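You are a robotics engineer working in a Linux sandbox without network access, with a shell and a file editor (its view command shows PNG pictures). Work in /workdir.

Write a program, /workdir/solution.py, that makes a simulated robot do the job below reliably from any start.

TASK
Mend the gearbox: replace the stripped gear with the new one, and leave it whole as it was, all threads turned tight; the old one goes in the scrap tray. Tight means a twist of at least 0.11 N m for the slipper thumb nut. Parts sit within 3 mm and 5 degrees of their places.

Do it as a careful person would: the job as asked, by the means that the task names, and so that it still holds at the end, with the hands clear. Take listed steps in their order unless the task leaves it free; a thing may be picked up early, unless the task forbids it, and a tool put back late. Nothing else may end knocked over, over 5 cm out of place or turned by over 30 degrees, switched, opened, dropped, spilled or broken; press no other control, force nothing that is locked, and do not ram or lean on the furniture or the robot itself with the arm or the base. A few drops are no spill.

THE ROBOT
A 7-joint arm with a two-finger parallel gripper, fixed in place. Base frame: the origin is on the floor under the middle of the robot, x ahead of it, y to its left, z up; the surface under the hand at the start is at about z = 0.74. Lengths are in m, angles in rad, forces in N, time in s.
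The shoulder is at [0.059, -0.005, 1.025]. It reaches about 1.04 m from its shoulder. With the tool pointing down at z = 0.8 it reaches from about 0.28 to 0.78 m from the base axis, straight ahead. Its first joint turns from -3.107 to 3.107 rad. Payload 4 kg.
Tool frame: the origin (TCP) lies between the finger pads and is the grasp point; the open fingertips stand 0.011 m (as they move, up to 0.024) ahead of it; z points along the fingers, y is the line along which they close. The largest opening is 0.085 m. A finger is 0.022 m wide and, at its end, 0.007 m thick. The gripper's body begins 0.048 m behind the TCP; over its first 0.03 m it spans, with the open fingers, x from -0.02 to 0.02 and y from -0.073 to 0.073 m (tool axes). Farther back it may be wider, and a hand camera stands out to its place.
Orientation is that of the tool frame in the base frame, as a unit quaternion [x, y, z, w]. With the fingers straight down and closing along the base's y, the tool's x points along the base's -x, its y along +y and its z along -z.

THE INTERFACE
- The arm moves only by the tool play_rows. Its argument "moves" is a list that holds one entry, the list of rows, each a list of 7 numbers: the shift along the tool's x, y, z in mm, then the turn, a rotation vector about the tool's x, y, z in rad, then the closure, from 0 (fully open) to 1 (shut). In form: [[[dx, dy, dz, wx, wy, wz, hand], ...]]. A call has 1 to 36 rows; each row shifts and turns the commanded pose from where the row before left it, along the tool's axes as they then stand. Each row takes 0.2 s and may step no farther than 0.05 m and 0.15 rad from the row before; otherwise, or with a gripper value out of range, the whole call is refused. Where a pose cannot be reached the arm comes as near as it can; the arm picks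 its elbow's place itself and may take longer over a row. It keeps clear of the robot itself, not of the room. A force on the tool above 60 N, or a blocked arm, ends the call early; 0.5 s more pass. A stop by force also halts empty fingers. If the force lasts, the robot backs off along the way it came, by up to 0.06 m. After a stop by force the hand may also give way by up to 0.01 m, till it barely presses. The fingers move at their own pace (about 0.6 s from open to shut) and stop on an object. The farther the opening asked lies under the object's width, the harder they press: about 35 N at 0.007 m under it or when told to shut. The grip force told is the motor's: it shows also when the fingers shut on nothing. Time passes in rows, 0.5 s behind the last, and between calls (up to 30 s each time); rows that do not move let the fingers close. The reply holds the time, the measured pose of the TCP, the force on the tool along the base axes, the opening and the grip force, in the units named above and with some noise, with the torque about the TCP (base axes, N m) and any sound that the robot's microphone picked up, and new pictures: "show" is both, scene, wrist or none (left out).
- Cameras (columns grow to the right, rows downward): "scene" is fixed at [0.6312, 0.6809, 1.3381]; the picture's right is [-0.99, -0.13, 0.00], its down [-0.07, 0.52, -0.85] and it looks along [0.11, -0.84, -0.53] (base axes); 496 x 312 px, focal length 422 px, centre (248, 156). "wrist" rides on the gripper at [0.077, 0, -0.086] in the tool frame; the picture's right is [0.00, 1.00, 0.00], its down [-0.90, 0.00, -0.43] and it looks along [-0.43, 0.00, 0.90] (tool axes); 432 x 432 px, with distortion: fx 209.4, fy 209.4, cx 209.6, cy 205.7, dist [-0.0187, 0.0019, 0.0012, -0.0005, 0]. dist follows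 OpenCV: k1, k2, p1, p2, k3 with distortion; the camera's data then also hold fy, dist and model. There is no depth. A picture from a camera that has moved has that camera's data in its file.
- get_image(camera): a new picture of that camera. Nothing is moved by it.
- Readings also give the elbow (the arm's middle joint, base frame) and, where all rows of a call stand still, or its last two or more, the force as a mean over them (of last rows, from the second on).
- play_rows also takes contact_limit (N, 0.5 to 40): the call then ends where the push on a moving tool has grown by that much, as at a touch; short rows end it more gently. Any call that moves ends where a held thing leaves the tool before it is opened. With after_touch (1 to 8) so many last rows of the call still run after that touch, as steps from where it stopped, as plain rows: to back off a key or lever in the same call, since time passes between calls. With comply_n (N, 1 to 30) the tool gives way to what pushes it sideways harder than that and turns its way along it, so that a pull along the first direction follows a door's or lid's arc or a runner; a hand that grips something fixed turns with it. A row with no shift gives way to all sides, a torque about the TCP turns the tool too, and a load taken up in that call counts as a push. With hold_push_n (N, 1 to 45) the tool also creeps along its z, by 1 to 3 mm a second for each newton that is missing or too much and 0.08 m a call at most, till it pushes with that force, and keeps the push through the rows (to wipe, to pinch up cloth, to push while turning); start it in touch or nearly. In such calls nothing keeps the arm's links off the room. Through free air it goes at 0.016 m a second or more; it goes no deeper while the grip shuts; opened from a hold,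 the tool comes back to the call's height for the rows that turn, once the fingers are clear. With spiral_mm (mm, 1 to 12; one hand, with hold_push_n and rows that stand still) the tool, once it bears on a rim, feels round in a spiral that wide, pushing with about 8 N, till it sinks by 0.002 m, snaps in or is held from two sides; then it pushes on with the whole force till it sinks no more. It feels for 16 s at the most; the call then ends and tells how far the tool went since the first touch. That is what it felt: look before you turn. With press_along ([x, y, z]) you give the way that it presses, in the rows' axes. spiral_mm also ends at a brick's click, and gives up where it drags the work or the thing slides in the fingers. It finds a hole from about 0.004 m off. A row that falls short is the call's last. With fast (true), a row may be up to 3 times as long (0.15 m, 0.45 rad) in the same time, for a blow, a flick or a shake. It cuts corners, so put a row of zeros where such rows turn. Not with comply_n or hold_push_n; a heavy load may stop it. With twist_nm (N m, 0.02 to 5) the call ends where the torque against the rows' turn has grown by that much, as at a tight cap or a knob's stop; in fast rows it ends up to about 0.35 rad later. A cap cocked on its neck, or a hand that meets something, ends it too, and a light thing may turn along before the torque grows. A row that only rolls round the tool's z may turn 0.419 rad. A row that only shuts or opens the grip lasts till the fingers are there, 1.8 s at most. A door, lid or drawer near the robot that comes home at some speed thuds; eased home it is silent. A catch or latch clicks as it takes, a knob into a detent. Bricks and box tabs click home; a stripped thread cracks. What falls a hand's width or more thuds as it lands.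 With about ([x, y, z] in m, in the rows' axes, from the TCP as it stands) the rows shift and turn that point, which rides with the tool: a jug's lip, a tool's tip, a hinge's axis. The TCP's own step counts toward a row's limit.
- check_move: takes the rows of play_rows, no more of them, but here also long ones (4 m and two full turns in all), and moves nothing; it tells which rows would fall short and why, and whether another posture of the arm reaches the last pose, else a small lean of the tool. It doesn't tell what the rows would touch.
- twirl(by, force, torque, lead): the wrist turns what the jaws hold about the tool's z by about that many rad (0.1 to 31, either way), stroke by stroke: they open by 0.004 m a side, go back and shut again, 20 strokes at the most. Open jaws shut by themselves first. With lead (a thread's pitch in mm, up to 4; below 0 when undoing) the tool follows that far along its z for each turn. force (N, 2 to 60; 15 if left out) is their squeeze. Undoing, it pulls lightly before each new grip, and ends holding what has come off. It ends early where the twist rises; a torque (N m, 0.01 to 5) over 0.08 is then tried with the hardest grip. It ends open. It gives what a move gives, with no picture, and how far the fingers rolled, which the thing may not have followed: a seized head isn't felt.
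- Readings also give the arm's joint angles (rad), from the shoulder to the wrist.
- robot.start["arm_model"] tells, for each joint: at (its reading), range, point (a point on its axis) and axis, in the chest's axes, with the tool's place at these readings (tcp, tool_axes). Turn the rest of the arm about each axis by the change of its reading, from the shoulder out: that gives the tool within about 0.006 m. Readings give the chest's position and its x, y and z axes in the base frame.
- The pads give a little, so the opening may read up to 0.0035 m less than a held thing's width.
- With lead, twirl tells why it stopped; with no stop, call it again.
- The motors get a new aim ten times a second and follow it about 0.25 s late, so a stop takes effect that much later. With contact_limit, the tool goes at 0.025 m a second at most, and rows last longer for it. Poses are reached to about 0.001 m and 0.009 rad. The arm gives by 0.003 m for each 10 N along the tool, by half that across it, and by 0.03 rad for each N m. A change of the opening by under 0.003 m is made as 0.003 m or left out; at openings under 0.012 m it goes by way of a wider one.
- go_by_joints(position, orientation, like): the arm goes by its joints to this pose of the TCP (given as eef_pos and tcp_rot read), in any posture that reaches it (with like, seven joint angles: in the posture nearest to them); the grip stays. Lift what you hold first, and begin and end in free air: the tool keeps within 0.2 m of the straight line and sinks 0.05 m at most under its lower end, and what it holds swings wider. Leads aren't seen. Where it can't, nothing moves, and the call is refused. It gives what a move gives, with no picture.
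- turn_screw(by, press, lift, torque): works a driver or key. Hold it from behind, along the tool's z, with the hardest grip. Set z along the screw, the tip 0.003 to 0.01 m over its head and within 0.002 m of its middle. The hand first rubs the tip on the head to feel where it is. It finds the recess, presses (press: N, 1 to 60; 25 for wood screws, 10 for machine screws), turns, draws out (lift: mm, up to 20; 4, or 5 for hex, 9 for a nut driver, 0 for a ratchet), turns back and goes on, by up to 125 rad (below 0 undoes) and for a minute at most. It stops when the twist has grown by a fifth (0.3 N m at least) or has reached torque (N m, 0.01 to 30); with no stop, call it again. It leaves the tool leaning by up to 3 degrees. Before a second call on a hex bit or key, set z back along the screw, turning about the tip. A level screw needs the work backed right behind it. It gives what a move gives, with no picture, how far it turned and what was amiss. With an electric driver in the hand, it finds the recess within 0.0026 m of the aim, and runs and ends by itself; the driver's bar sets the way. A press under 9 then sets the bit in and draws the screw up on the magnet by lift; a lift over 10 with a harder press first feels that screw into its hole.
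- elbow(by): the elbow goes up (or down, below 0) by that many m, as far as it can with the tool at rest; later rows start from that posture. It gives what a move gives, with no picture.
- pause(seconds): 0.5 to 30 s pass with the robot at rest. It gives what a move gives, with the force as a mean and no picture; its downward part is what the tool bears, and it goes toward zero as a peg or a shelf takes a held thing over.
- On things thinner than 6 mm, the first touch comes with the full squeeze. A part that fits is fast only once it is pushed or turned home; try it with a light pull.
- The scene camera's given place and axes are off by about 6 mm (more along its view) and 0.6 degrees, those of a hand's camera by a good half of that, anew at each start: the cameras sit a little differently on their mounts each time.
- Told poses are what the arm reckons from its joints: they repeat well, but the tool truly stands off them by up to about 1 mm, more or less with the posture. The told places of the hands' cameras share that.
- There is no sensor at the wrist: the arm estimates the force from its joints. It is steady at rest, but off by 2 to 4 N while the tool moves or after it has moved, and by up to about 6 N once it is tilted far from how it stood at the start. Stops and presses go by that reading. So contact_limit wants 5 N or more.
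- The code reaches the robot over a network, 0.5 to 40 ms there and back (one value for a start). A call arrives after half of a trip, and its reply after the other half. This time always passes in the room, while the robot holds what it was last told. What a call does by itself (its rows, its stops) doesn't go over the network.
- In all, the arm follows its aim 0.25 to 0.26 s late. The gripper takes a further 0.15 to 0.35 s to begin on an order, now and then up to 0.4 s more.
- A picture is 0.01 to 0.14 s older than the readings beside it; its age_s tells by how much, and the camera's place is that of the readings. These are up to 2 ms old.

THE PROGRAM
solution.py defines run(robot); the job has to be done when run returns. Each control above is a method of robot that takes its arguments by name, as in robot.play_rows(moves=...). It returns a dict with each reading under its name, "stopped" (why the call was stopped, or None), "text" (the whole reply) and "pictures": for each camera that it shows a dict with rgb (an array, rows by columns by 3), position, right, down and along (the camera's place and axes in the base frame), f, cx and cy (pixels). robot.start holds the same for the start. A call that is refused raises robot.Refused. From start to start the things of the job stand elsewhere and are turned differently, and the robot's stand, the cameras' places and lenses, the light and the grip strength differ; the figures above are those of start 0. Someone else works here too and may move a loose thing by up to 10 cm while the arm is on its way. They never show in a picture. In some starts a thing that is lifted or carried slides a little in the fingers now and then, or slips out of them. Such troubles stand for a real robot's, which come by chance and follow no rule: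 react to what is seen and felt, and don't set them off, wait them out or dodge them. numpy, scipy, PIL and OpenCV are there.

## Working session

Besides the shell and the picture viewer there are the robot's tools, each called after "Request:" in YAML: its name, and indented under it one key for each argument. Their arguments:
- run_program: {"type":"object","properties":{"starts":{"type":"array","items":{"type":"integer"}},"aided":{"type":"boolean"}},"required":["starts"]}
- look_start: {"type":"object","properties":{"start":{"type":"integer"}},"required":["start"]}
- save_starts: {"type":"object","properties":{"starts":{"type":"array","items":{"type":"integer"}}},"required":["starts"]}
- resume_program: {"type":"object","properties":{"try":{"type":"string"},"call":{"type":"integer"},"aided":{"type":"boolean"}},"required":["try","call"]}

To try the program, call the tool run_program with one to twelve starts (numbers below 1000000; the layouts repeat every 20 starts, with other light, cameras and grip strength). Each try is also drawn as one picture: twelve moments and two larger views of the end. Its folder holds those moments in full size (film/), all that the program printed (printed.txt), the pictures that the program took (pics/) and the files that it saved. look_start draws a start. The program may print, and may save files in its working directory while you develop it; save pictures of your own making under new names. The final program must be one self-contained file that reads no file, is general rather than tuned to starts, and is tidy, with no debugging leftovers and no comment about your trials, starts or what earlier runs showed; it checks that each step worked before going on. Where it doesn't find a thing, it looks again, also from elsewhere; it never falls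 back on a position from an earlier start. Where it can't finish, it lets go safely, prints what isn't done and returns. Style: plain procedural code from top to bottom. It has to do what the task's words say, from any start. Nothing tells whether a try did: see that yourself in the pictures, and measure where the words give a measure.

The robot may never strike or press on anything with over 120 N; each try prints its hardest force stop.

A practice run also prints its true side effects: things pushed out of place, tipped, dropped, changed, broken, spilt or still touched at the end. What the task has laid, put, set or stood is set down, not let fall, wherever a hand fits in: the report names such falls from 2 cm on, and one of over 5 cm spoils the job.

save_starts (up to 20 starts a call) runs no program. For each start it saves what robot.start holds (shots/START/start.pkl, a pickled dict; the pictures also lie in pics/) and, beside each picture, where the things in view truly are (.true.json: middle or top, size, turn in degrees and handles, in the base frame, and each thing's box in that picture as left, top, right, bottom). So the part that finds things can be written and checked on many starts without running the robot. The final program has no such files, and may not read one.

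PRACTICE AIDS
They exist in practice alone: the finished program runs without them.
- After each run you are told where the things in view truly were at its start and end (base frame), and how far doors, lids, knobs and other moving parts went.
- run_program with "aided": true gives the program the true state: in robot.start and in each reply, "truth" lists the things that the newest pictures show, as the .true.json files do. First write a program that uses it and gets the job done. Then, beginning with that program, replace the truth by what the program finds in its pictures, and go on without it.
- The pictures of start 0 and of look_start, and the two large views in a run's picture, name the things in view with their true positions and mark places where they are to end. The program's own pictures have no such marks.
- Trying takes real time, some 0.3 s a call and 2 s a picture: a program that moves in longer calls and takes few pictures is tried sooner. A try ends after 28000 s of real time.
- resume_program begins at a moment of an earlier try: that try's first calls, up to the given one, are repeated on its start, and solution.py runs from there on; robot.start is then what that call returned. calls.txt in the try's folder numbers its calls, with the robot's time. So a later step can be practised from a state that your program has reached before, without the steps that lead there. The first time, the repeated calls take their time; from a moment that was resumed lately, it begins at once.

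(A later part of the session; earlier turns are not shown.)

Request:
run_program:
  starts: [4,6,7,9,11,12,14,15,16,17,18,19]
  aided: true

```text
start 4: the program ran to its end; ended at 674 s after 239 calls; force stops 0; side effects: none; picture: runs/010_start4/film.png
truly, at the start (base frame, m): new gear middle [0.725, 0.155, 0.761], turned -90.0 degrees; slipper plate middle [0.74, 0.0, 0.823], turned -90.0 degrees; slipper thumb nut middle [0.74, 0.0, 0.847], turned -90.0 degrees; gear cover middle [0.74, -0.008, 0.828], turned -90.0 degrees; stripped gear middle [0.74, 0.0, 0.815], turned -90.0 degrees; scrap tray top [0.73, -0.185, 0.744], turned -90.0 degrees; scrap tray middle [0.73, -0.185, 0.754], turned -90.0 degrees
truly, at the end (base frame, m): new gear middle [0.74, 0.0, 0.815], turned -90.0 degrees; slipper plate middle [0.74, 0.0, 0.823], turned -90.0 degrees; slipper spring middle [0.74, 0.0, 0.835], turned -90.0 degrees; slipper thumb nut middle [0.74, 0.0, 0.847], turned 41.0 degrees; gear cover middle [0.74, -0.008, 0.828], turned -90.0 degrees; stripped gear middle [0.73, -0.185, 0.747], turned -90.0 degrees; scrap tray top [0.729, -0.185, 0.744], turned -90.0 degrees; scrap tray middle [0.729, -0.185, 0.754], turned -90.0 degrees; leaflet middle [1.001, -0.056, 0.873], turned -102.0 degrees

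start 6: the program ran to its end; ended at 670 s after 239 calls; force stops 0; side effects: none; picture: runs/010_start6/film.png
truly, at the start (base frame, m): new gear middle [0.575, 0.205, 0.761], turned -90.0 degrees; slipper plate middle [0.59, 0.05, 0.823], turned -90.0 degrees; slipper thumb nut middle [0.59, 0.05, 0.847], turned -90.0 degrees; gear cover middle [0.59, 0.042, 0.828], turned -90.0 degrees; stripped gear middle [0.59, 0.05, 0.815], turned -90.0 degrees; scrap tray top [0.58, -0.135, 0.744], turned -90.0 degrees; scrap tray middle [0.58, -0.135, 0.754], turned -90.0 degrees
truly, at the end (base frame, m): new gear middle [0.59, 0.05, 0.815], turned -90.0 degrees; slipper plate middle [0.59, 0.05, 0.823], turned -90.0 degrees; slipper spring middle [0.59, 0.05, 0.835], turned -90.0 degrees; slipper thumb nut middle [0.59, 0.05, 0.847], turned 51.0 degrees; gear cover middle [0.59, 0.042, 0.828], turned -90.0 degrees; stripped gear middle [0.58, -0.135, 0.747], turned -90.0 degrees; scrap tray top [0.579, -0.135, 0.744], turned -90.0 degrees; scrap tray middle [0.579, -0.135, 0.754], turned -90.0 degrees; leaflet middle [0.89, 0.154, 0.873], turned -97.0 degrees

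start 7: the program ran to its end; ended at 690 s after 239 calls; force stops 0; side effects: none; picture: runs/010_start7/film.png
truly, at the start (base frame, m): new gear middle [0.675, 0.155, 0.761], turned -90.0 degrees; slipper plate middle [0.69, 0.0, 0.823], turned -90.0 degrees; slipper thumb nut middle [0.69, 0.0, 0.847], turned -90.0 degrees; gear cover middle [0.69, -0.008, 0.828], turned -90.0 degrees; stripped gear middle [0.69, 0.0, 0.815], turned -90.0 degrees; scrap tray top [0.68, -0.185, 0.744], turned -90.0 degrees
truly, at the end (base frame, m): new gear middle [0.69, 0.0, 0.815], turned -90.0 degrees; slipper plate middle [0.69, -0.001, 0.823], turned -90.0 degrees; slipper spring middle [0.69, -0.001, 0.835], turned -90.0 degrees; slipper thumb nut middle [0.69, 0.0, 0.847], turned 50.0 degrees; gear cover middle [0.69, -0.008, 0.828], turned -90.0 degrees; stripped gear middle [0.679, -0.186, 0.747], turned -90.0 degrees; scrap tray top [0.679, -0.185, 0.744], turned -90.0 degrees; leaflet middle [0.866, 0.111, 0.873], turned -86.0 degrees; scrap tray middle [0.679, -0.185, 0.754], turned -90.0 degrees

start 9: the program ran to its end; ended at 686 s after 239 calls; force stops 0; side effects: none; picture: runs/010_start9/film.png
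truly, at the start (base frame, m): new gear middle [0.725, 0.105, 0.761], turned -90.0 degrees; slipper plate middle [0.74, -0.05, 0.823], turned -90.0 degrees; slipper thumb nut middle [0.74, -0.05, 0.847], turned -90.0 degrees; gear cover middle [0.74, -0.058, 0.828], turned -90.0 degrees; stripped gear middle [0.74, -0.05, 0.815], turned -90.0 degrees; scrap tray top [0.73, -0.235, 0.744], turned -90.0 degrees
truly, at the end (base frame, m): new gear middle [0.74, -0.05, 0.815], turned -90.0 degrees; slipper plate middle [0.74, -0.05, 0.823], turned -90.0 degrees; slipper spring middle [0.74, -0.051, 0.835], turned -90.0 degrees; slipper thumb nut middle [0.74, -0.05, 0.847], turned 48.0 degrees; gear cover middle [0.74, -0.058, 0.828], turned -90.0 degrees; stripped gear middle [0.729, -0.235, 0.747], turned -90.0 degrees; scrap tray top [0.729, -0.235, 0.744], turned -90.0 degrees; scrap tray middle [0.729, -0.235, 0.754], turned -90.0 degrees; leaflet middle [0.97, 0.008, 0.873], turned -69.0 degrees

start 11: the program ran to its end; ended at 669 s after 239 calls; force stops 0; side effects: none; picture: runs/010_start11/film.png
truly, at the start (base frame, m): new gear middle [0.575, 0.055, 0.761], turned -90.0 degrees; slipper plate middle [0.59, -0.1, 0.823], turned -90.0 degrees; slipper thumb nut middle [0.59, -0.1, 0.847], turned -90.0 degrees; gear cover middle [0.59, -0.108, 0.828], turned -90.0 degrees; stripped gear middle [0.59, -0.1, 0.815], turned -90.0 degrees; scrap tray top [0.58, -0.285, 0.744], turned -90.0 degrees; scrap tray middle [0.58, -0.285, 0.754], turned -90.0 degrees
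truly, at the end (base frame, m): new gear middle [0.59, -0.1, 0.815], turned -90.0 degrees; slipper plate middle [0.59, -0.101, 0.823], turned -90.0 degrees; slipper spring middle [0.59, -0.1, 0.835], turned -90.0 degrees; slipper thumb nut middle [0.59, -0.1, 0.847], turned 50.0 degrees; gear cover middle [0.59, -0.108, 0.828], turned -90.0 degrees; stripped gear middle [0.579, -0.285, 0.747], turned -90.0 degrees; scrap tray middle [0.579, -0.285, 0.754], turned -90.0 degrees; leaflet middle [0.841, -0.131, 0.873], turned -109.0 degrees

start 12: the program ran to its end; ended at 676 s after 239 calls; force stops 0; side effects: none; picture: runs/010_start12/film.png
truly, at the start (base frame, m): new gear middle [0.675, 0.155, 0.761], turned -90.0 degrees; slipper plate middle [0.69, 0.0, 0.823], turned -90.0 degrees; slipper thumb nut middle [0.69, 0.0, 0.847], turned -90.0 degrees; gear cover middle [0.69, -0.008, 0.828], turned -90.0 degrees; stripped gear middle [0.69, 0.0, 0.815], turned -90.0 degrees; scrap tray top [0.68, -0.185, 0.744], turned -90.0 degrees
truly, at the end (base frame, m): new gear middle [0.69, 0.0, 0.815], turned -90.0 degrees; slipper plate middle [0.69, 0.0, 0.823], turned -90.0 degrees; slipper thumb nut middle [0.69, 0.0, 0.847], turned 51.0 degrees; gear cover middle [0.69, -0.008, 0.83], turned -90.0 degrees; stripped gear middle [0.68, -0.185, 0.747], turned -90.0 degrees; scrap tray top [0.679, -0.185, 0.744], turned -90.0 degrees; scrap tray middle [0.679, -0.185, 0.754], turned -90.0 degrees; leaflet middle [0.973, 0.025, 0.873], turned -86.0 degrees

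start 14: the program ran to its end; ended at 691 s after 239 calls; force stops 0; side effects: none; picture: runs/010_start14/film.png
truly, at the start (base frame, m): new gear middle [0.675, 0.205, 0.761], turned -90.0 degrees; slipper plate middle [0.69, 0.05, 0.823], turned -90.0 degrees; slipper thumb nut middle [0.69, 0.05, 0.847], turned -90.0 degrees; gear cover middle [0.69, 0.042, 0.828], turned -90.0 degrees; stripped gear middle [0.69, 0.05, 0.815], turned -90.0 degrees; scrap tray top [0.776, 0.179, 0.744], turned 100.0 degrees; scrap tray middle [0.776, 0.179, 0.754], turned 100.0 degrees
truly, at the end (base frame, m): new gear middle [0.69, 0.05, 0.815], turned -101.0 degrees; slipper plate middle [0.69, 0.05, 0.823], turned -90.0 degrees; slipper spring middle [0.69, 0.05, 0.835], turned -90.0 degrees; slipper thumb nut middle [0.69, 0.05, 0.847], turned 51.0 degrees; gear cover middle [0.69, 0.042, 0.828], turned -90.0 degrees; stripped gear middle [0.775, 0.178, 0.747], turned -90.0 degrees; scrap tray top [0.776, 0.178, 0.744], turned 100.0 degrees; scrap tray middle [0.776, 0.178, 0.754], turned 100.0 degrees; leaflet middle [0.991, -0.024, 0.873], turned -87.0 degrees

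start 15: the program ran to its end; ended at 674 s after 240 calls; force stops 0; side effects: none; picture: runs/010_start15/film.png
truly, at the start (base frame, m): new gear middle [0.675, 0.205, 0.761], turned -90.0 degrees; slipper plate middle [0.69, 0.05, 0.823], turned -90.0 degrees; slipper thumb nut middle [0.69, 0.05, 0.847], turned -90.0 degrees; gear cover middle [0.69, 0.042, 0.828], turned -90.0 degrees; stripped gear middle [0.69, 0.05, 0.815], turned -90.0 degrees; scrap tray top [0.68, -0.135, 0.744], turned -90.0 degrees
truly, at the end (base frame, m): new gear middle [0.69, 0.05, 0.815], turned -90.0 degrees; slipper plate middle [0.69, 0.05, 0.823], turned -90.0 degrees; slipper thumb nut middle [0.69, 0.05, 0.847], turned 43.0 degrees; gear cover middle [0.69, 0.042, 0.828], turned -90.0 degrees; stripped gear middle [0.68, -0.136, 0.747], turned -90.0 degrees; scrap tray middle [0.679, -0.135, 0.754], turned -90.0 degrees; leaflet middle [0.976, 0.113, 0.873], turned -88.0 degrees

start 16: the program ran to its end; ended at 687 s after 239 calls; force stops 0; side effects: none; picture: runs/010_start16/film.png
truly, at the start (base frame, m): new gear middle [0.725, 0.155, 0.761], turned -90.0 degrees; slipper plate middle [0.74, 0.0, 0.823], turned -90.0 degrees; slipper thumb nut middle [0.74, 0.0, 0.847], turned -90.0 degrees; gear cover middle [0.74, -0.008, 0.828], turned -90.0 degrees; stripped gear middle [0.74, 0.0, 0.815], turned -90.0 degrees; scrap tray top [0.73, -0.185, 0.744], turned -90.0 degrees
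truly, at the end (base frame, m): new gear middle [0.74, 0.0, 0.815], turned -90.0 degrees; slipper plate middle [0.74, -0.001, 0.823], turned -90.0 degrees; slipper spring middle [0.74, 0.0, 0.835], turned -90.0 degrees; slipper thumb nut middle [0.74, 0.0, 0.847], turned 54.0 degrees; gear cover middle [0.74, -0.008, 0.828], turned -90.0 degrees; stripped gear middle [0.729, -0.185, 0.747], turned -90.0 degrees; scrap tray top [0.729, -0.185, 0.744], turned -90.0 degrees; scrap tray middle [0.729, -0.185, 0.754], turned -90.0 degrees; leaflet middle [1.039, 0.055, 0.873], turned -94.0 degrees

start 17: the program ran to its end; ended at 674 s after 239 calls; force stops 0; side effects: none; picture: runs/010_start17/film.png
truly, at the start (base frame, m): new gear middle [0.675, 0.205, 0.761], turned -90.0 degrees; slipper plate middle [0.69, 0.05, 0.823], turned -90.0 degrees; slipper thumb nut middle [0.69, 0.05, 0.847], turned -90.0 degrees; gear cover middle [0.69, 0.042, 0.828], turned -90.0 degrees; stripped gear middle [0.69, 0.05, 0.815], turned -90.0 degrees; scrap tray top [0.68, -0.135, 0.744], turned -90.0 degrees
truly, at the end (base frame, m): new gear middle [0.69, 0.05, 0.815], turned -90.0 degrees; slipper plate middle [0.69, 0.05, 0.823], turned -90.0 degrees; slipper spring middle [0.69, 0.05, 0.835], turned -90.0 degrees; slipper thumb nut middle [0.69, 0.05, 0.847], turned 50.0 degrees; gear cover middle [0.69, 0.042, 0.828], turned -90.0 degrees; stripped gear middle [0.679, -0.136, 0.747], turned -90.0 degrees; scrap tray top [0.678, -0.135, 0.744], turned -90.0 degrees; leaflet middle [0.92, 0.035, 0.873], turned -84.0 degrees; scrap tray middle [0.678, -0.135, 0.754], turned -90.0 degrees

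start 18: the program ran to its end; ended at 452 s after 210 calls; force stops 0; side effects: none; picture: runs/010_start18/film.png
truly, at the start (base frame, m): new gear middle [0.625, 0.205, 0.761], turned -90.0 degrees; slipper plate middle [0.64, 0.05, 0.823], turned -90.0 degrees; slipper thumb nut middle [0.64, 0.05, 0.847], turned -90.0 degrees; gear cover middle [0.64, 0.042, 0.828], turned -90.0 degrees; stripped gear middle [0.64, 0.05, 0.815], turned -90.0 degrees; scrap tray top [0.63, -0.135, 0.744], turned -90.0 degrees
truly, at the end (base frame, m): new gear middle [0.64, 0.05, 0.815], turned -90.0 degrees; slipper plate middle [0.64, 0.049, 0.823], turned -90.0 degrees; slipper spring middle [0.64, 0.05, 0.835], turned -90.0 degrees; slipper thumb nut middle [0.52, 0.06, 0.745], turned 118.0 degrees; gear cover middle [0.48, 0.172, 0.767], turned -90.0 degrees; stripped gear middle [0.63, -0.136, 0.747], turned -90.0 degrees; scrap tray top [0.629, -0.135, 0.744], turned -90.0 degrees; leaflet middle [0.852, 0.042, 0.873], turned -104.0 degrees; scrap tray middle [0.629, -0.135, 0.754], turned -90.0 degrees

start 19: the program ran to its end; ended at 678 s after 239 calls; force stops 0; side effects: none; picture: runs/010_start19/film.png
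truly, at the start (base frame, m): new gear middle [0.625, 0.055, 0.761], turned -90.0 degrees; slipper plate middle [0.64, -0.1, 0.823], turned -90.0 degrees; slipper thumb nut middle [0.64, -0.1, 0.847], turned -90.0 degrees; gear cover middle [0.64, -0.108, 0.828], turned -90.0 degrees; stripped gear middle [0.64, -0.1, 0.815], turned -90.0 degrees; scrap tray top [0.63, -0.285, 0.744], turned -90.0 degrees
truly, at the end (base frame, m): new gear middle [0.64, -0.1, 0.815], turned -90.0 degrees; slipper plate middle [0.64, -0.1, 0.823], turned -90.0 degrees; slipper spring middle [0.64, -0.1, 0.835], turned -90.0 degrees; slipper thumb nut middle [0.64, -0.1, 0.847], turned 49.0 degrees; gear cover middle [0.64, -0.108, 0.828], turned -90.0 degrees; stripped gear middle [0.629, -0.285, 0.747], turned -90.0 degrees; scrap tray top [0.629, -0.285, 0.744], turned -90.0 degrees; leaflet middle [0.819, -0.019, 0.873], turned -91.0 degrees; scrap tray middle [0.629, -0.285, 0.754], turned -90.0 degrees
```

```bash
cd /workdir; grep -H "MOVED\|LOST\|^spiral\|!!" runs/010*/log.txt | grep -v "heard: pop" | sed 's/ T \[[^]]*\]//' | cut -c1-420
```

```text
runs/010_start15/log.txt:spiral t 401.9 p [0.6886, 0.0503, 0.8462] e [0. 0. 0.] [  8. -23.   6.] F [0.9, 0.7, -0.6] o 0.0159 g 42.6 ['the tool went since the first touch: [-0.0011, 0.0, 0.0]', 'stopped in row 4: it sank and bears again, or is held from two sides; the commanded pose is now the measured one']
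runs/010_start18/log.txt:!!nut t 447.3 p [0.6313, 0.0515, 0.9245] e [0. 0. 0.] [0. 0. 0.] F [0.3, -1.8, -1.8] o 0.0 g 30.6 ['heard: thud', 'stopped in row 5: the held thing left the tool; the commanded pose is now the measured one']
runs/010_start18/log.txt:LOST nut t 447.3 p [0.6313, 0.0515, 0.9245] e [0. 0. 0.] [0. 0. 0.] F [0.3, -1.8, -1.8] o 0.0 g 30.6 ['heard: thud', 'stopped in row 5: the held thing left the tool; the commanded pose is now the measured one']
```

```bash
cd /workdir; tail -12 runs/010_start18/log.txt | cut -c1-250; echo; tail -6 runs/010_start12/log.txt | cut -c1-200; echo; python3 - <<'EOF'
import glob,re,collections
for f in sorted(glob.glob('runs/010*/log.txt')):
    last={}
    for l in open(f):
        m=re.match(r'\s+(\w+)_(gripped|up|held|lifted|over|off) (.*?) \[(.*?)\] (\S+) (\S+) rel \[(.*)\]',l)
        if not m: continue
        tag,ph,name,c,yaw,tilt,rel=m.groups(); rel=[float(x) for x in rel.split()]
        if abs(rel[0])>15 or abs(rel[1])>15 or rel[2]<-45: continue
        exp={'cover':(0,-8,-33),'nut':(0,0,-21),'spring':(0,0,-20),'plate':(0,0,-23.3),'old':(0,0,-17.5),'new':(0,0,-18)}[tag]
        key={'cover':'cover','nut':'nut','spring':'spring','plate':'plate','old':'stripped','new':'new'}[tag]
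        if key not in name: continue
        if max(abs(a-b) for a,b in zip(rel,exp))>1.7 or float(tilt)>1 or (tag!='nut' and float(yaw)!=-90): print(f[5:-8],l.strip())
EOF
```

```text
       spring_lifted slipper spring [0.482, 0.01, 0.787] -90.0 0 rel [  0.9  -0.5 -19.8]
       spring_over slipper spring [0.64, 0.05, 0.866] -90.0 0 rel [  0.1  -0.2 -19.7]
try t 425.6 p [0.6396, 0.0503, 0.867] e [-0.4  0.3  0. ] [-1.  1.  0.] F [0.2, -0.1, 0.2] T [-0.07, -0.15, 0.08] o 0.012 g 21.7 
seat t 428.3 p [0.6403, 0.0504, 0.8548] e [0.3 0.4 0. ] [-1.  1.  0.] F [-0.9, -0.2, -0.8] T [-0.04, -0.18, 0.17] o 0.012 g 21.6 ["stopped in row 9: the force on the tool changed by as much as was asked; the commanded pose now lies on the row's line,
       spring_in slipper spring [0.64, 0.05, 0.836] -90.0 0 rel [ -0.3  -0.4 -18.8]
       spring_done slipper spring [0.64, 0.05, 0.835] -90.0 0 rel [ -0.1   0.  -54.7]
grip t 442.7 p [0.4814, 0.0802, 0.7659] e [ 0.4  0.2 -0.1] [-3.  0.  0.] F [-0.8, -0.6, 0.7] T [0.05, -0.23, -0.01] o 0.0199 g 40.8 
       nut_gripped slipper thumb nut [0.482, 0.08, 0.746] 88.0 0 rel [  0.6  -0.2 -19.9]
       nut_lifted slipper thumb nut [0.481, 0.08, 0.786] 88.0 0 rel [  0.3  -0.2 -20. ]
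!!nut t 447.3 p [0.6313, 0.0515, 0.9245] e [0. 0. 0.] [0. 0. 0.] F [0.3, -1.8, -1.8] T [0.12, -0.03, -0.13] o 0.0 g 30.6 ['heard: thud', 'stopped in row 5: the held thing left the tool; the commanded pose is now the measured one']
LOST nut t 447.3 p [0.6313, 0.0515, 0.9245] e [0. 0. 0.] [0. 0. 0.] F [0.3, -1.8, -1.8] T [0.12, -0.03, -0.13] o 0.0 g 30.6 ['heard: thud', 'stopped in row 5: the held thing left the tool; the commanded pose is now the measured one']
       lost slipper thumb nut [0.52, 0.06, 0.745] 118.0 180 rel [-111.3    8.5 -179.5]

grip t 657.6 p [0.5298, 0.1301, 0.7997] e [-0.2  0.3 -0.3] [-0. -3.  3.] F [0.8, -0.8, 2.8] T [0.1, 0.06, 0.09] o 0.0245 g 41.1 
       cover_lifted gear cover [0.53, 0.122, 0.808] -90.0 0 rel [  0.   -8.1 -32.6]
       cover_over gear cover [0.69, -0.009, 0.892] -90.0 0 rel [  0.1  -8.4 -32.7]
seat t 668.4 p [0.6901, 0.0002, 0.9065] e [0.1 0.2 0. ] [-0. -3.  3.] F [0.2, 0.7, 2.3] T [-0.13, 0.05, -0.11] o 0.0245 g 40.9 ["stopped in row 12: the force on the tool changed by as much as was aske
push t 671.0 p [0.6906, 0.0006, 0.8616] e [0. 0. 0.] [0. 0. 0.] F [-7.4, -0.2, 21.8] T [0.01, 0.17, 0.09] o 0.0266 g 40.3 
       cover_done gear cover [0.69, -0.008, 0.83] -90.0 0 rel [  0.   -8.  -60.3]

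010_start11 nut_gripped slipper thumb nut [0.429, -0.071, 0.746] 84.0 2 rel [ -1.   -0.1 -20. ]
010_start11 nut_lifted slipper thumb nut [0.43, -0.071, 0.786] 84.0 2 rel [ -0.8  -0.1 -20.6]
010_start11 nut_over slipper thumb nut [0.59, -0.1, 0.865] 84.0 2 rel [  0.1   0.  -20. ]
010_start14 nut_off slipper thumb nut [0.69, 0.05, 0.857] -3.0 0 rel [ -0.6  -0.3 -23.1]
010_start14 nut_up slipper thumb nut [0.689, 0.049, 0.901] 88.0 1 rel [ -0.6  -1.  -23.6]
010_start14 nut_held slipper thumb nut [0.529, 0.08, 0.762] 88.0 1 rel [ -0.5  -0.2 -23. ]
010_start14 new_over new gear [0.69, 0.05, 0.863] -101.0 0 rel [  0.    0.4 -19.2]
010_start15 new_gripped new gear [0.676, 0.205, 0.762] -90.0 2 rel [  1.2   0.1 -17.7]
010_start15 new_lifted new gear [0.676, 0.205, 0.801] -90.0 2 rel [  1.    0.4 -18.6]
010_start15 new_over new gear [0.69, 0.05, 0.864] -90.0 2 rel [  0.3  -0.1 -17.9]
010_start15 nut_gripped slipper thumb nut [0.532, 0.08, 0.746] 75.0 2 rel [  0.8   0.8 -19.7]
010_start15 nut_lifted slipper thumb nut [0.531, 0.079, 0.787] 75.0 2 rel [  0.2  -0.1 -19.4]
010_start15 nut_over slipper thumb nut [0.691, 0.05, 0.866] 75.0 2 rel [  1.    0.3 -19.6]
010_start17 nut_off slipper thumb nut [0.69, 0.049, 0.857] -6.0 1 rel [  0.6   0.4 -19.2]
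010_start18 nut_off slipper thumb nut [0.64, 0.049, 0.857] 7.0 0 rel [  0.3  -0.4 -24. ]
010_start18 nut_up slipper thumb nut [0.64, 0.051, 0.901] 88.0 0 rel [ -0.1   0.9 -23.7]
010_start18 nut_held slipper thumb nut [0.48, 0.08, 0.761] 88.0 0 rel [  0.1   0.4 -23.9]
010_start18 new_gripped new gear [0.626, 0.205, 0.762] -90.0 2 rel [  0.9   0.  -17.4]
010_start18 new_lifted new gear [0.625, 0.204, 0.802] -90.0 2 rel [  0.1  -0.6 -17.5]
010_start18 new_over new gear [0.64, 0.05, 0.864] -90.0 2 rel [  0.2   0.  -18.2]
010_start19 new_gripped new gear [0.624, 0.055, 0.762] -90.0 2 rel [ -0.7   0.  -17.6]
010_start19 new_lifted new gear [0.625, 0.055, 0.802] -90.0 2 rel [  0.    0.  -17.9]
010_start19 new_over new gear [0.64, -0.1, 0.865] -90.0 2 rel [ -0.2  -0.1 -17.6]
010_start4 nut_gripped slipper thumb nut [0.579, 0.031, 0.746] 87.0 2 rel [ -0.7   0.3 -19.5]
010_start4 nut_lifted slipper thumb nut [0.58, 0.031, 0.786] 87.0 2 rel [  0.    0.2 -19.9]
010_start6 new_gripped new gear [0.574, 0.205, 0.762] -90.0 2 rel [ -1.    0.1 -17.6]
010_start6 new_lifted new gear [0.574, 0.205, 0.802] -90.0 2 rel [ -0.8  -0.1 -17.4]
010_start6 new_over new gear [0.59, 0.05, 0.865] -90.0 2 rel [ -0.2   0.4 -17.5]
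010_start9 new_gripped new gear [0.724, 0.105, 0.762] -90.0 2 rel [ -1.7  -0.3 -17.3]
010_start9 new_lifted new gear [0.723, 0.104, 0.801] -90.0 2 rel [ -1.3  -0.8 -17.9]
010_start9 new_over new gear [0.739, -0.05, 0.864] -90.0 2 rel [ -1.   -0.7 -17.6]
```

```bash
cd /workdir && ls && ls dev runs && cat dev/lib0.py && cat dev/e7.py && cat dev/mont.py
```

```text
dev
pics
runs
shots
solution.py
start0
dev:
e1.py
e2.py
e3.py
e4.py
e5.py
e6.py
e7.py
lib0.py
mont.py

runs:
002_start13
003_start1
004_start1
005_start1
006_start1
007_start1
008_start1
009_start0
009_start10
009_start2
009_start3
009_start5
009_start8
010_start11
010_start12
010_start14
010_start15
010_start16
010_start17
010_start18
010_start19
010_start4
010_start6
010_start7
010_start9
import numpy as np, pickle
from scipy.spatial.transform import Rotation as Rot
from PIL import Image
S={'n':0}
DOWN=np.diag([-1.,1.,-1.])
def note(r):
    S['r']=r; S['p']=np.array(r['eef_pos'],float); S['R']=Rot.from_quat(r['tcp_rot']).as_matrix(); return r
def sync():
    S['cp']=S['p'].copy(); S['cR']=S['R'].copy()
def ori(yaw=0,pitch=0,roll=0):
    return Rot.from_euler('z',yaw).as_matrix()@Rot.from_euler('y',-pitch).as_matrix()@Rot.from_euler('x',roll).as_matrix()@DOWN
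def clo(w): return float(np.clip(1-w/0.085,0,1))
def rows_to(p0,R0,p1,R1,hand,step=0.04,astep=0.13):
    rv=Rot.from_matrix(R0.T@R1).as_rotvec(); d=p1-p0
    n=max(1,int(np.ceil(max(np.linalg.norm(d)/step,np.linalg.norm(rv)/astep))))
    rows=[];R=R0
    for i in range(n):
        rows.append(list(R.T@d/n*1000)+list(rv/n)+[hand]); R=R@Rot.from_rotvec(rv/n).as_matrix()
    return [[float(x) for x in r] for r in rows]
def move(robot,p,R=None,hand=None,step=0.04,still=0,**kw):
    R=S['cR'] if R is None else R
    if hand is not None: S['h']=hand
    p=np.array(p,float)
    rows=rows_to(S['cp'],S['cR'],p,R,S['h'],step)+[[0,0,0,0,0,0,S['h']]]*still
    p0=S['cp'];S['cp']=p;S['cR']=R
    while rows:
        r=note(robot.play_rows(moves=[rows[:36]],**kw)); rows=rows[36:]
        if r['stopped'] and 'lies on the row' in r['stopped']:
            u=(p-p0)/np.linalg.norm(p-p0); S['cp']=p0+u*((S['p']-p0)@u); break
        if r['stopped'] or 'out of reach' in r['text']: sync(); break
    return r
def grip(robot,h,n=1):
    S['h']=h
    return note(robot.play_rows(moves=[[[0,0,0,0,0,0,h]]*n]))
KEYS=('time_s','eef_pos','tcp_rot','contact_force','ft_torque','opening','grasp_force','joint angles','elbow','chest','joints allow')
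def brief(tag,r):
    e=(S['p']-S['cp'])*1000; a=Rot.from_matrix(S['R']@S['cR'].T).as_rotvec()*1000
    extra=[l[:260] for l in r['text'].split('\n') if not l.startswith(KEYS+('mean force',))]
    print(tag,'t',r['time_s'],'p',r['eef_pos'],'e',np.round(e,1),np.round(a),'F',r['contact_force'],'T',r['ft_torque'],'o',r['opening'],'g',r['grasp_force'],extra or '')
def snap(robot,name,cam='wrist'):
    r=robot.get_image(camera=cam)
    pic=r['pictures'][cam]
    pickle.dump({'pic':pic,'p':S['p'],'R':S['R'],'truth':r.get('truth'),'opening':S['r']['opening'],'q':S['r']['joint angles']},open('%03d_%s.pkl'%(S['n'],name),'wb')); S['n']+=1
    S['seen']={t['name']:t for t in r.get('truth') or []}
    for t in r.get('truth') or []:
        if 'centre' in t and t['name'] not in('leaflet',) and 'carton' not in t['name']:
            v=(t['centre'],t['yaw'],t['tilt'])
            if S.get(t['name'])!=v: print('      ',name,t['name'],*v,'rel',np.round((np.array(t['centre'])-S['p'])*1000,1))
            S[t['name']]=v
    return pic

def byjoints(robot,p,yaw):
    az=np.arctan2(p[1],p[0]-0.06); R=ori(yaw)
    r=note(robot.go_by_joints(position=[float(x) for x in p],orientation=[float(x) for x in Rot.from_matrix(R).as_quat()],like=[float(az),0.5,0,1.3,0,1.3,float(yaw-az-np.pi)]))
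    S['cp']=np.array(p,float);S['cR']=R
    return r
def truth(robot,name,tag):
    snap(robot,tag)
    if name in S['seen']: return S['seen'][name]
    snap(robot,tag+'_scene','scene')
    return S['seen'].get(name)
def heard(r): return [l for l in r['text'].split('\n') if 'heard' in l]
def run(robot):
    import sys
    sys.stdout=open('log.txt','w',buffering=1)
    try: job(robot)
    except SystemExit: pass
def job(robot):
    np.set_printoptions(suppress=True)
    note(robot.start); sync(); S['h']=0
    T={t['name']:t for t in robot.start['truth']}
    g=np.array(T['slipper thumb nut']['centre']); g[2]=0
    Z=lambda z,o=g: np.array([o[0],o[1],z])
    R=ori(np.pi/2)
    byjoints(robot,[0.5,0,1.1],np.pi/2); snap(robot,'over'); snap(robot,'overscene','scene')
    tray=np.array(truth(robot,'scrap tray','over2')['top' ] if 0 else [t for t in robot.start['truth'] if t['name']=='scrap tray'][0]['top'])
    move(robot,Z(0.98),R,still=2); snap(robot,'cal')
    for yaw,d,z in ((0.4,0,0.89),(np.pi/2,0,0.89),(np.pi,0,0.89),(4.6,0,0.89),(4.6,0.05,0.92),(np.pi/2,0.05,0.92),(np.pi/2,0,0.885)):
        o=ori(yaw); move(robot,Z(z)-o[:,0]*d,o,still=2); snap(robot,'cal')
    grip(robot,1); snap(robot,'shut')
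    brief('touch',move(robot,Z(0.87),R,step=0.001,contact_limit=5))
    move(robot,Z(0.89),R); grip(robot,clo(0.045))
    px=g[0]-0.16 if tray[0]>g[0]-0.05 else g[0]-0.26
    spots={n:np.array([px,g[1]+d,0]) for n,d in (('gear cover',0.13),('slipper thumb nut',0.03),('slipper spring',-0.04),('slipper plate',-0.11))}
    def ok(r,tag):
        if r['stopped'] and 'as much as was asked' not in r['stopped'] or heard(r): brief('!!'+tag,r)
        return r
    def held(tag):
        if S['r']['grasp_force']<3 or S['r']['opening']<0.008 or S['r']['stopped'] and 'le' in S['r']['stopped'] and 'asked' not in S['r']['stopped']:
            brief('LOST '+tag,S['r']); robot.pause(seconds=2); snap(robot,'lost');snap(robot,'lostscene','scene')
            grip(robot,0); move(robot,[S['p'][0],S['p'][1],0.98]); snap(robot,'lost'); raise SystemExit
    def go(p,tag,**k):
        r=ok(move(robot,p,R,**k),tag); held(tag); return r
    def park(pk,z,w,name):
        go(Z(0.925),name,step=0.008); snap(robot,name+'_up')
        go(Z(0.925,pk),name)
        go(Z(z+0.02,pk),name,still=2); snap(robot,name+'_held')
        brief('dn',move(robot,Z(z-0.008,pk),R,step=0.002,contact_limit=5))
        grip(robot,clo(w))
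        move(robot,Z(z+0.04,pk),R,hand=clo(w)); move(robot,Z(z+0.045,pk),R,hand=0,still=2); snap(robot,name+'_park')
        move(robot,Z(0.925,pk),R); move(robot,Z(0.925),R)
    def fetch(full,pk,z,w,h,name):
        move(robot,Z(0.925),R);move(robot,Z(0.925,pk),R,hand=0,still=2)
        for i in range(3):
            t=truth(robot,full,name+'_far' if i==0 else name+'_near')
            c=np.array(t['centre'])
            if name=='cover': a=np.radians(t['yaw']); c=c-0.0078*np.array([np.cos(a),np.sin(a),0])
            if i and np.linalg.norm((c-pk)[:2])<0.003: break
            if np.linalg.norm((c-pk)[:2])>0.003: print('MOVED',name,pk,c)
            pk=c
            move(robot,Z(z+0.045,pk),R,still=2)
        grip(robot,clo(w)); ok(move(robot,Z(z,pk),R,step=0.005,contact_limit=8,still=1),name); snap(robot,name+'_open')
        brief('grip',grip(robot,h)); snap(robot,name+'_gripped')
        go(Z(z+0.04,pk),name,step=0.008,still=2); snap(robot,name+'_lifted')
        go(Z(0.925,pk),name);go(Z(0.925),name)
    def insert(z0,zin,z1,name):
        go(Z(z0),name,still=2); snap(robot,name+'_over')
        r=move(robot,Z(zin),R,step=0.002,contact_limit=5); brief('try',r)
        if r['stopped'] and S['p'][2]>zin+0.003:
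            r=note(robot.play_rows(moves=[[[0,0,0,0,0,0,S['h']]]*4],hold_push_n=8,spiral_mm=4)); sync(); S['cR']=R; brief('spiral',r)
        if z1:
            r=move(robot,Z(z1,S['cp']),R,step=0.002,contact_limit=7); brief('seat',r)
        snap(robot,name+'_in')
    def release(w,name):
        grip(robot,clo(w)); move(robot,Z(0.885,S['cp']),step=0.01); byjoints(robot,Z(0.89),np.pi/2); move(robot,Z(0.89),R,hand=0,still=2); snap(robot,name+'_done')
    move(robot,Z(0.861),R,step=0.005,contact_limit=8); brief('grip',grip(robot,1)); snap(robot,'cover_gripped')
    park(spots['gear cover'],0.800,0.045,'cover')
    move(robot,Z(0.89),R,still=2); snap(robot,'stack'); grip(robot,clo(0.032)); move(robot,Z(0.8675),R,step=0.005,contact_limit=8)
    for i in range(4):
        r=note(robot.twirl(by=-25,lead=-0.8,force=30)); brief('twirl',r)
        if r['grasp_force']>3: break
    sync(); S['h']=1; snap(robot,'nut_off')
    ok(move(robot,S['cp']+[0,0,0.025],step=0.005),'nut'); held('nut'); ok(byjoints(robot,Z(0.925),np.pi/2),'nut'); held('nut')
    park(spots['slipper thumb nut'],0.765,0.035,'nut')
    for name,full,z,zp,w,h in (('spring','slipper spring',0.856,0.767,0.028,clo(0.007)),('plate','slipper plate',0.847,0.769,0.03,1),('old','scrap tray',0.8325,0.767,0.056,1)):
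        move(robot,Z(0.89),R,still=2); snap(robot,name+'_on'); grip(robot,clo(w))
        move(robot,Z(z),R,step=0.005,contact_limit=8); brief('grip',grip(robot,h)); snap(robot,name+'_gripped')
        if name=='old':
            go(Z(0.925),name,step=0.008); snap(robot,'old_up'); go(Z(0.925,tray),name,still=2); snap(robot,'tray'); snap(robot,'trayscene','scene')
            t=S['seen'].get('scrap tray'); c=np.array(t.get('top',t.get('centre')))
            if np.linalg.norm((c-tray)[:2])>0.003: print('MOVED tray',tray,c)
            spots[full]=c
            pk=c
            go(Z(0.925,pk),name);go(Z(0.80,pk),name,still=2); snap(robot,'old_held')
            brief('dn',move(robot,Z(0.759,pk),R,step=0.002,contact_limit=5)); grip(robot,clo(w)); move(robot,Z(0.925,pk),R,still=2); snap(robot,'old_park')
        else: park(spots[full],zp,w,name)
    move(robot,Z(0.925),R);move(robot,Z(0.885),R,hand=0,still=2); snap(robot,'bare')
    fetch('new gear',np.array(T['new gear']['centre']),0.7795,0.058,1,'new'); insert(0.882,0.862,0.828,'new'); release(0.056,'new')
    fetch('slipper plate',spots['slipper plate'],0.769,0.03,1,'plate'); insert(0.888,0.869,0.840,'plate'); release(0.03,'plate')
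    fetch('slipper spring',spots['slipper spring'],0.767,0.028,clo(0.007),'spring'); insert(0.886,0.867,0.850,'spring'); release(0.028,'spring')
    fetch('slipper thumb nut',spots['slipper thumb nut'],0.766,0.035,1,'nut'); insert(0.885,0.870,None,'nut')
    for i in range(4):
        r=note(robot.twirl(by=25,lead=0.8,force=30,torque=0.22)); brief('twirl',r)
        if 'stopped' in r['text']: break
    sync(); S['h']=clo(0.032); release(0.032,'nut')
    fetch('gear cover',spots['gear cover'],0.800,0.045,1,'cover'); go(Z(0.925),'cover',still=2); snap(robot,'cover_over')
    brief('seat',move(robot,Z(0.855),R,step=0.002,contact_limit=5))
    r=note(robot.play_rows(moves=[[[0,0,0,0,0,0,1]]*10],hold_push_n=28)); sync(); brief('push',r)
    release(0.045,'cover')
import sys,pickle,numpy as np,cv2
from PIL import Image
def load(f):
    if f.endswith('.pkl'): return pickle.load(open(f,'rb'))['pic']['rgb']
    return np.array(Image.open(f).convert('RGB'))
def mont(files,out,cols=3,crop=None,scale=2,rot=False,gamma=1.0,label=True):
    ims=[]
    for f in files:
        a=load(f)
        if crop: a=a[crop[1]:crop[3],crop[0]:crop[2]]
        if rot: a=a[::-1,::-1]
        a=cv2.resize(np.ascontiguousarray(a),None,fx=scale,fy=scale,interpolation=cv2.INTER_CUBIC)
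        if gamma!=1: a=(255*(a/255.)**gamma).astype(np.uint8)
        if label: cv2.putText(a,'/'.join(f.split('/')[-3:])[-34:],(4,14),0,0.45,(255,255,0),1)
        ims.append(a)
    h=max(a.shape[0] for a in ims);w=max(a.shape[1] for a in ims)
    ims=[np.pad(a,((0,h-a.shape[0]),(0,w-a.shape[1]),(0,0))) for a in ims]
    while len(ims)%cols: ims.append(np.zeros_like(ims[0]))
    Image.fromarray(np.vstack([np.hstack(ims[i:i+cols]) for i in range(0,len(ims),cols)])).save(out)
```

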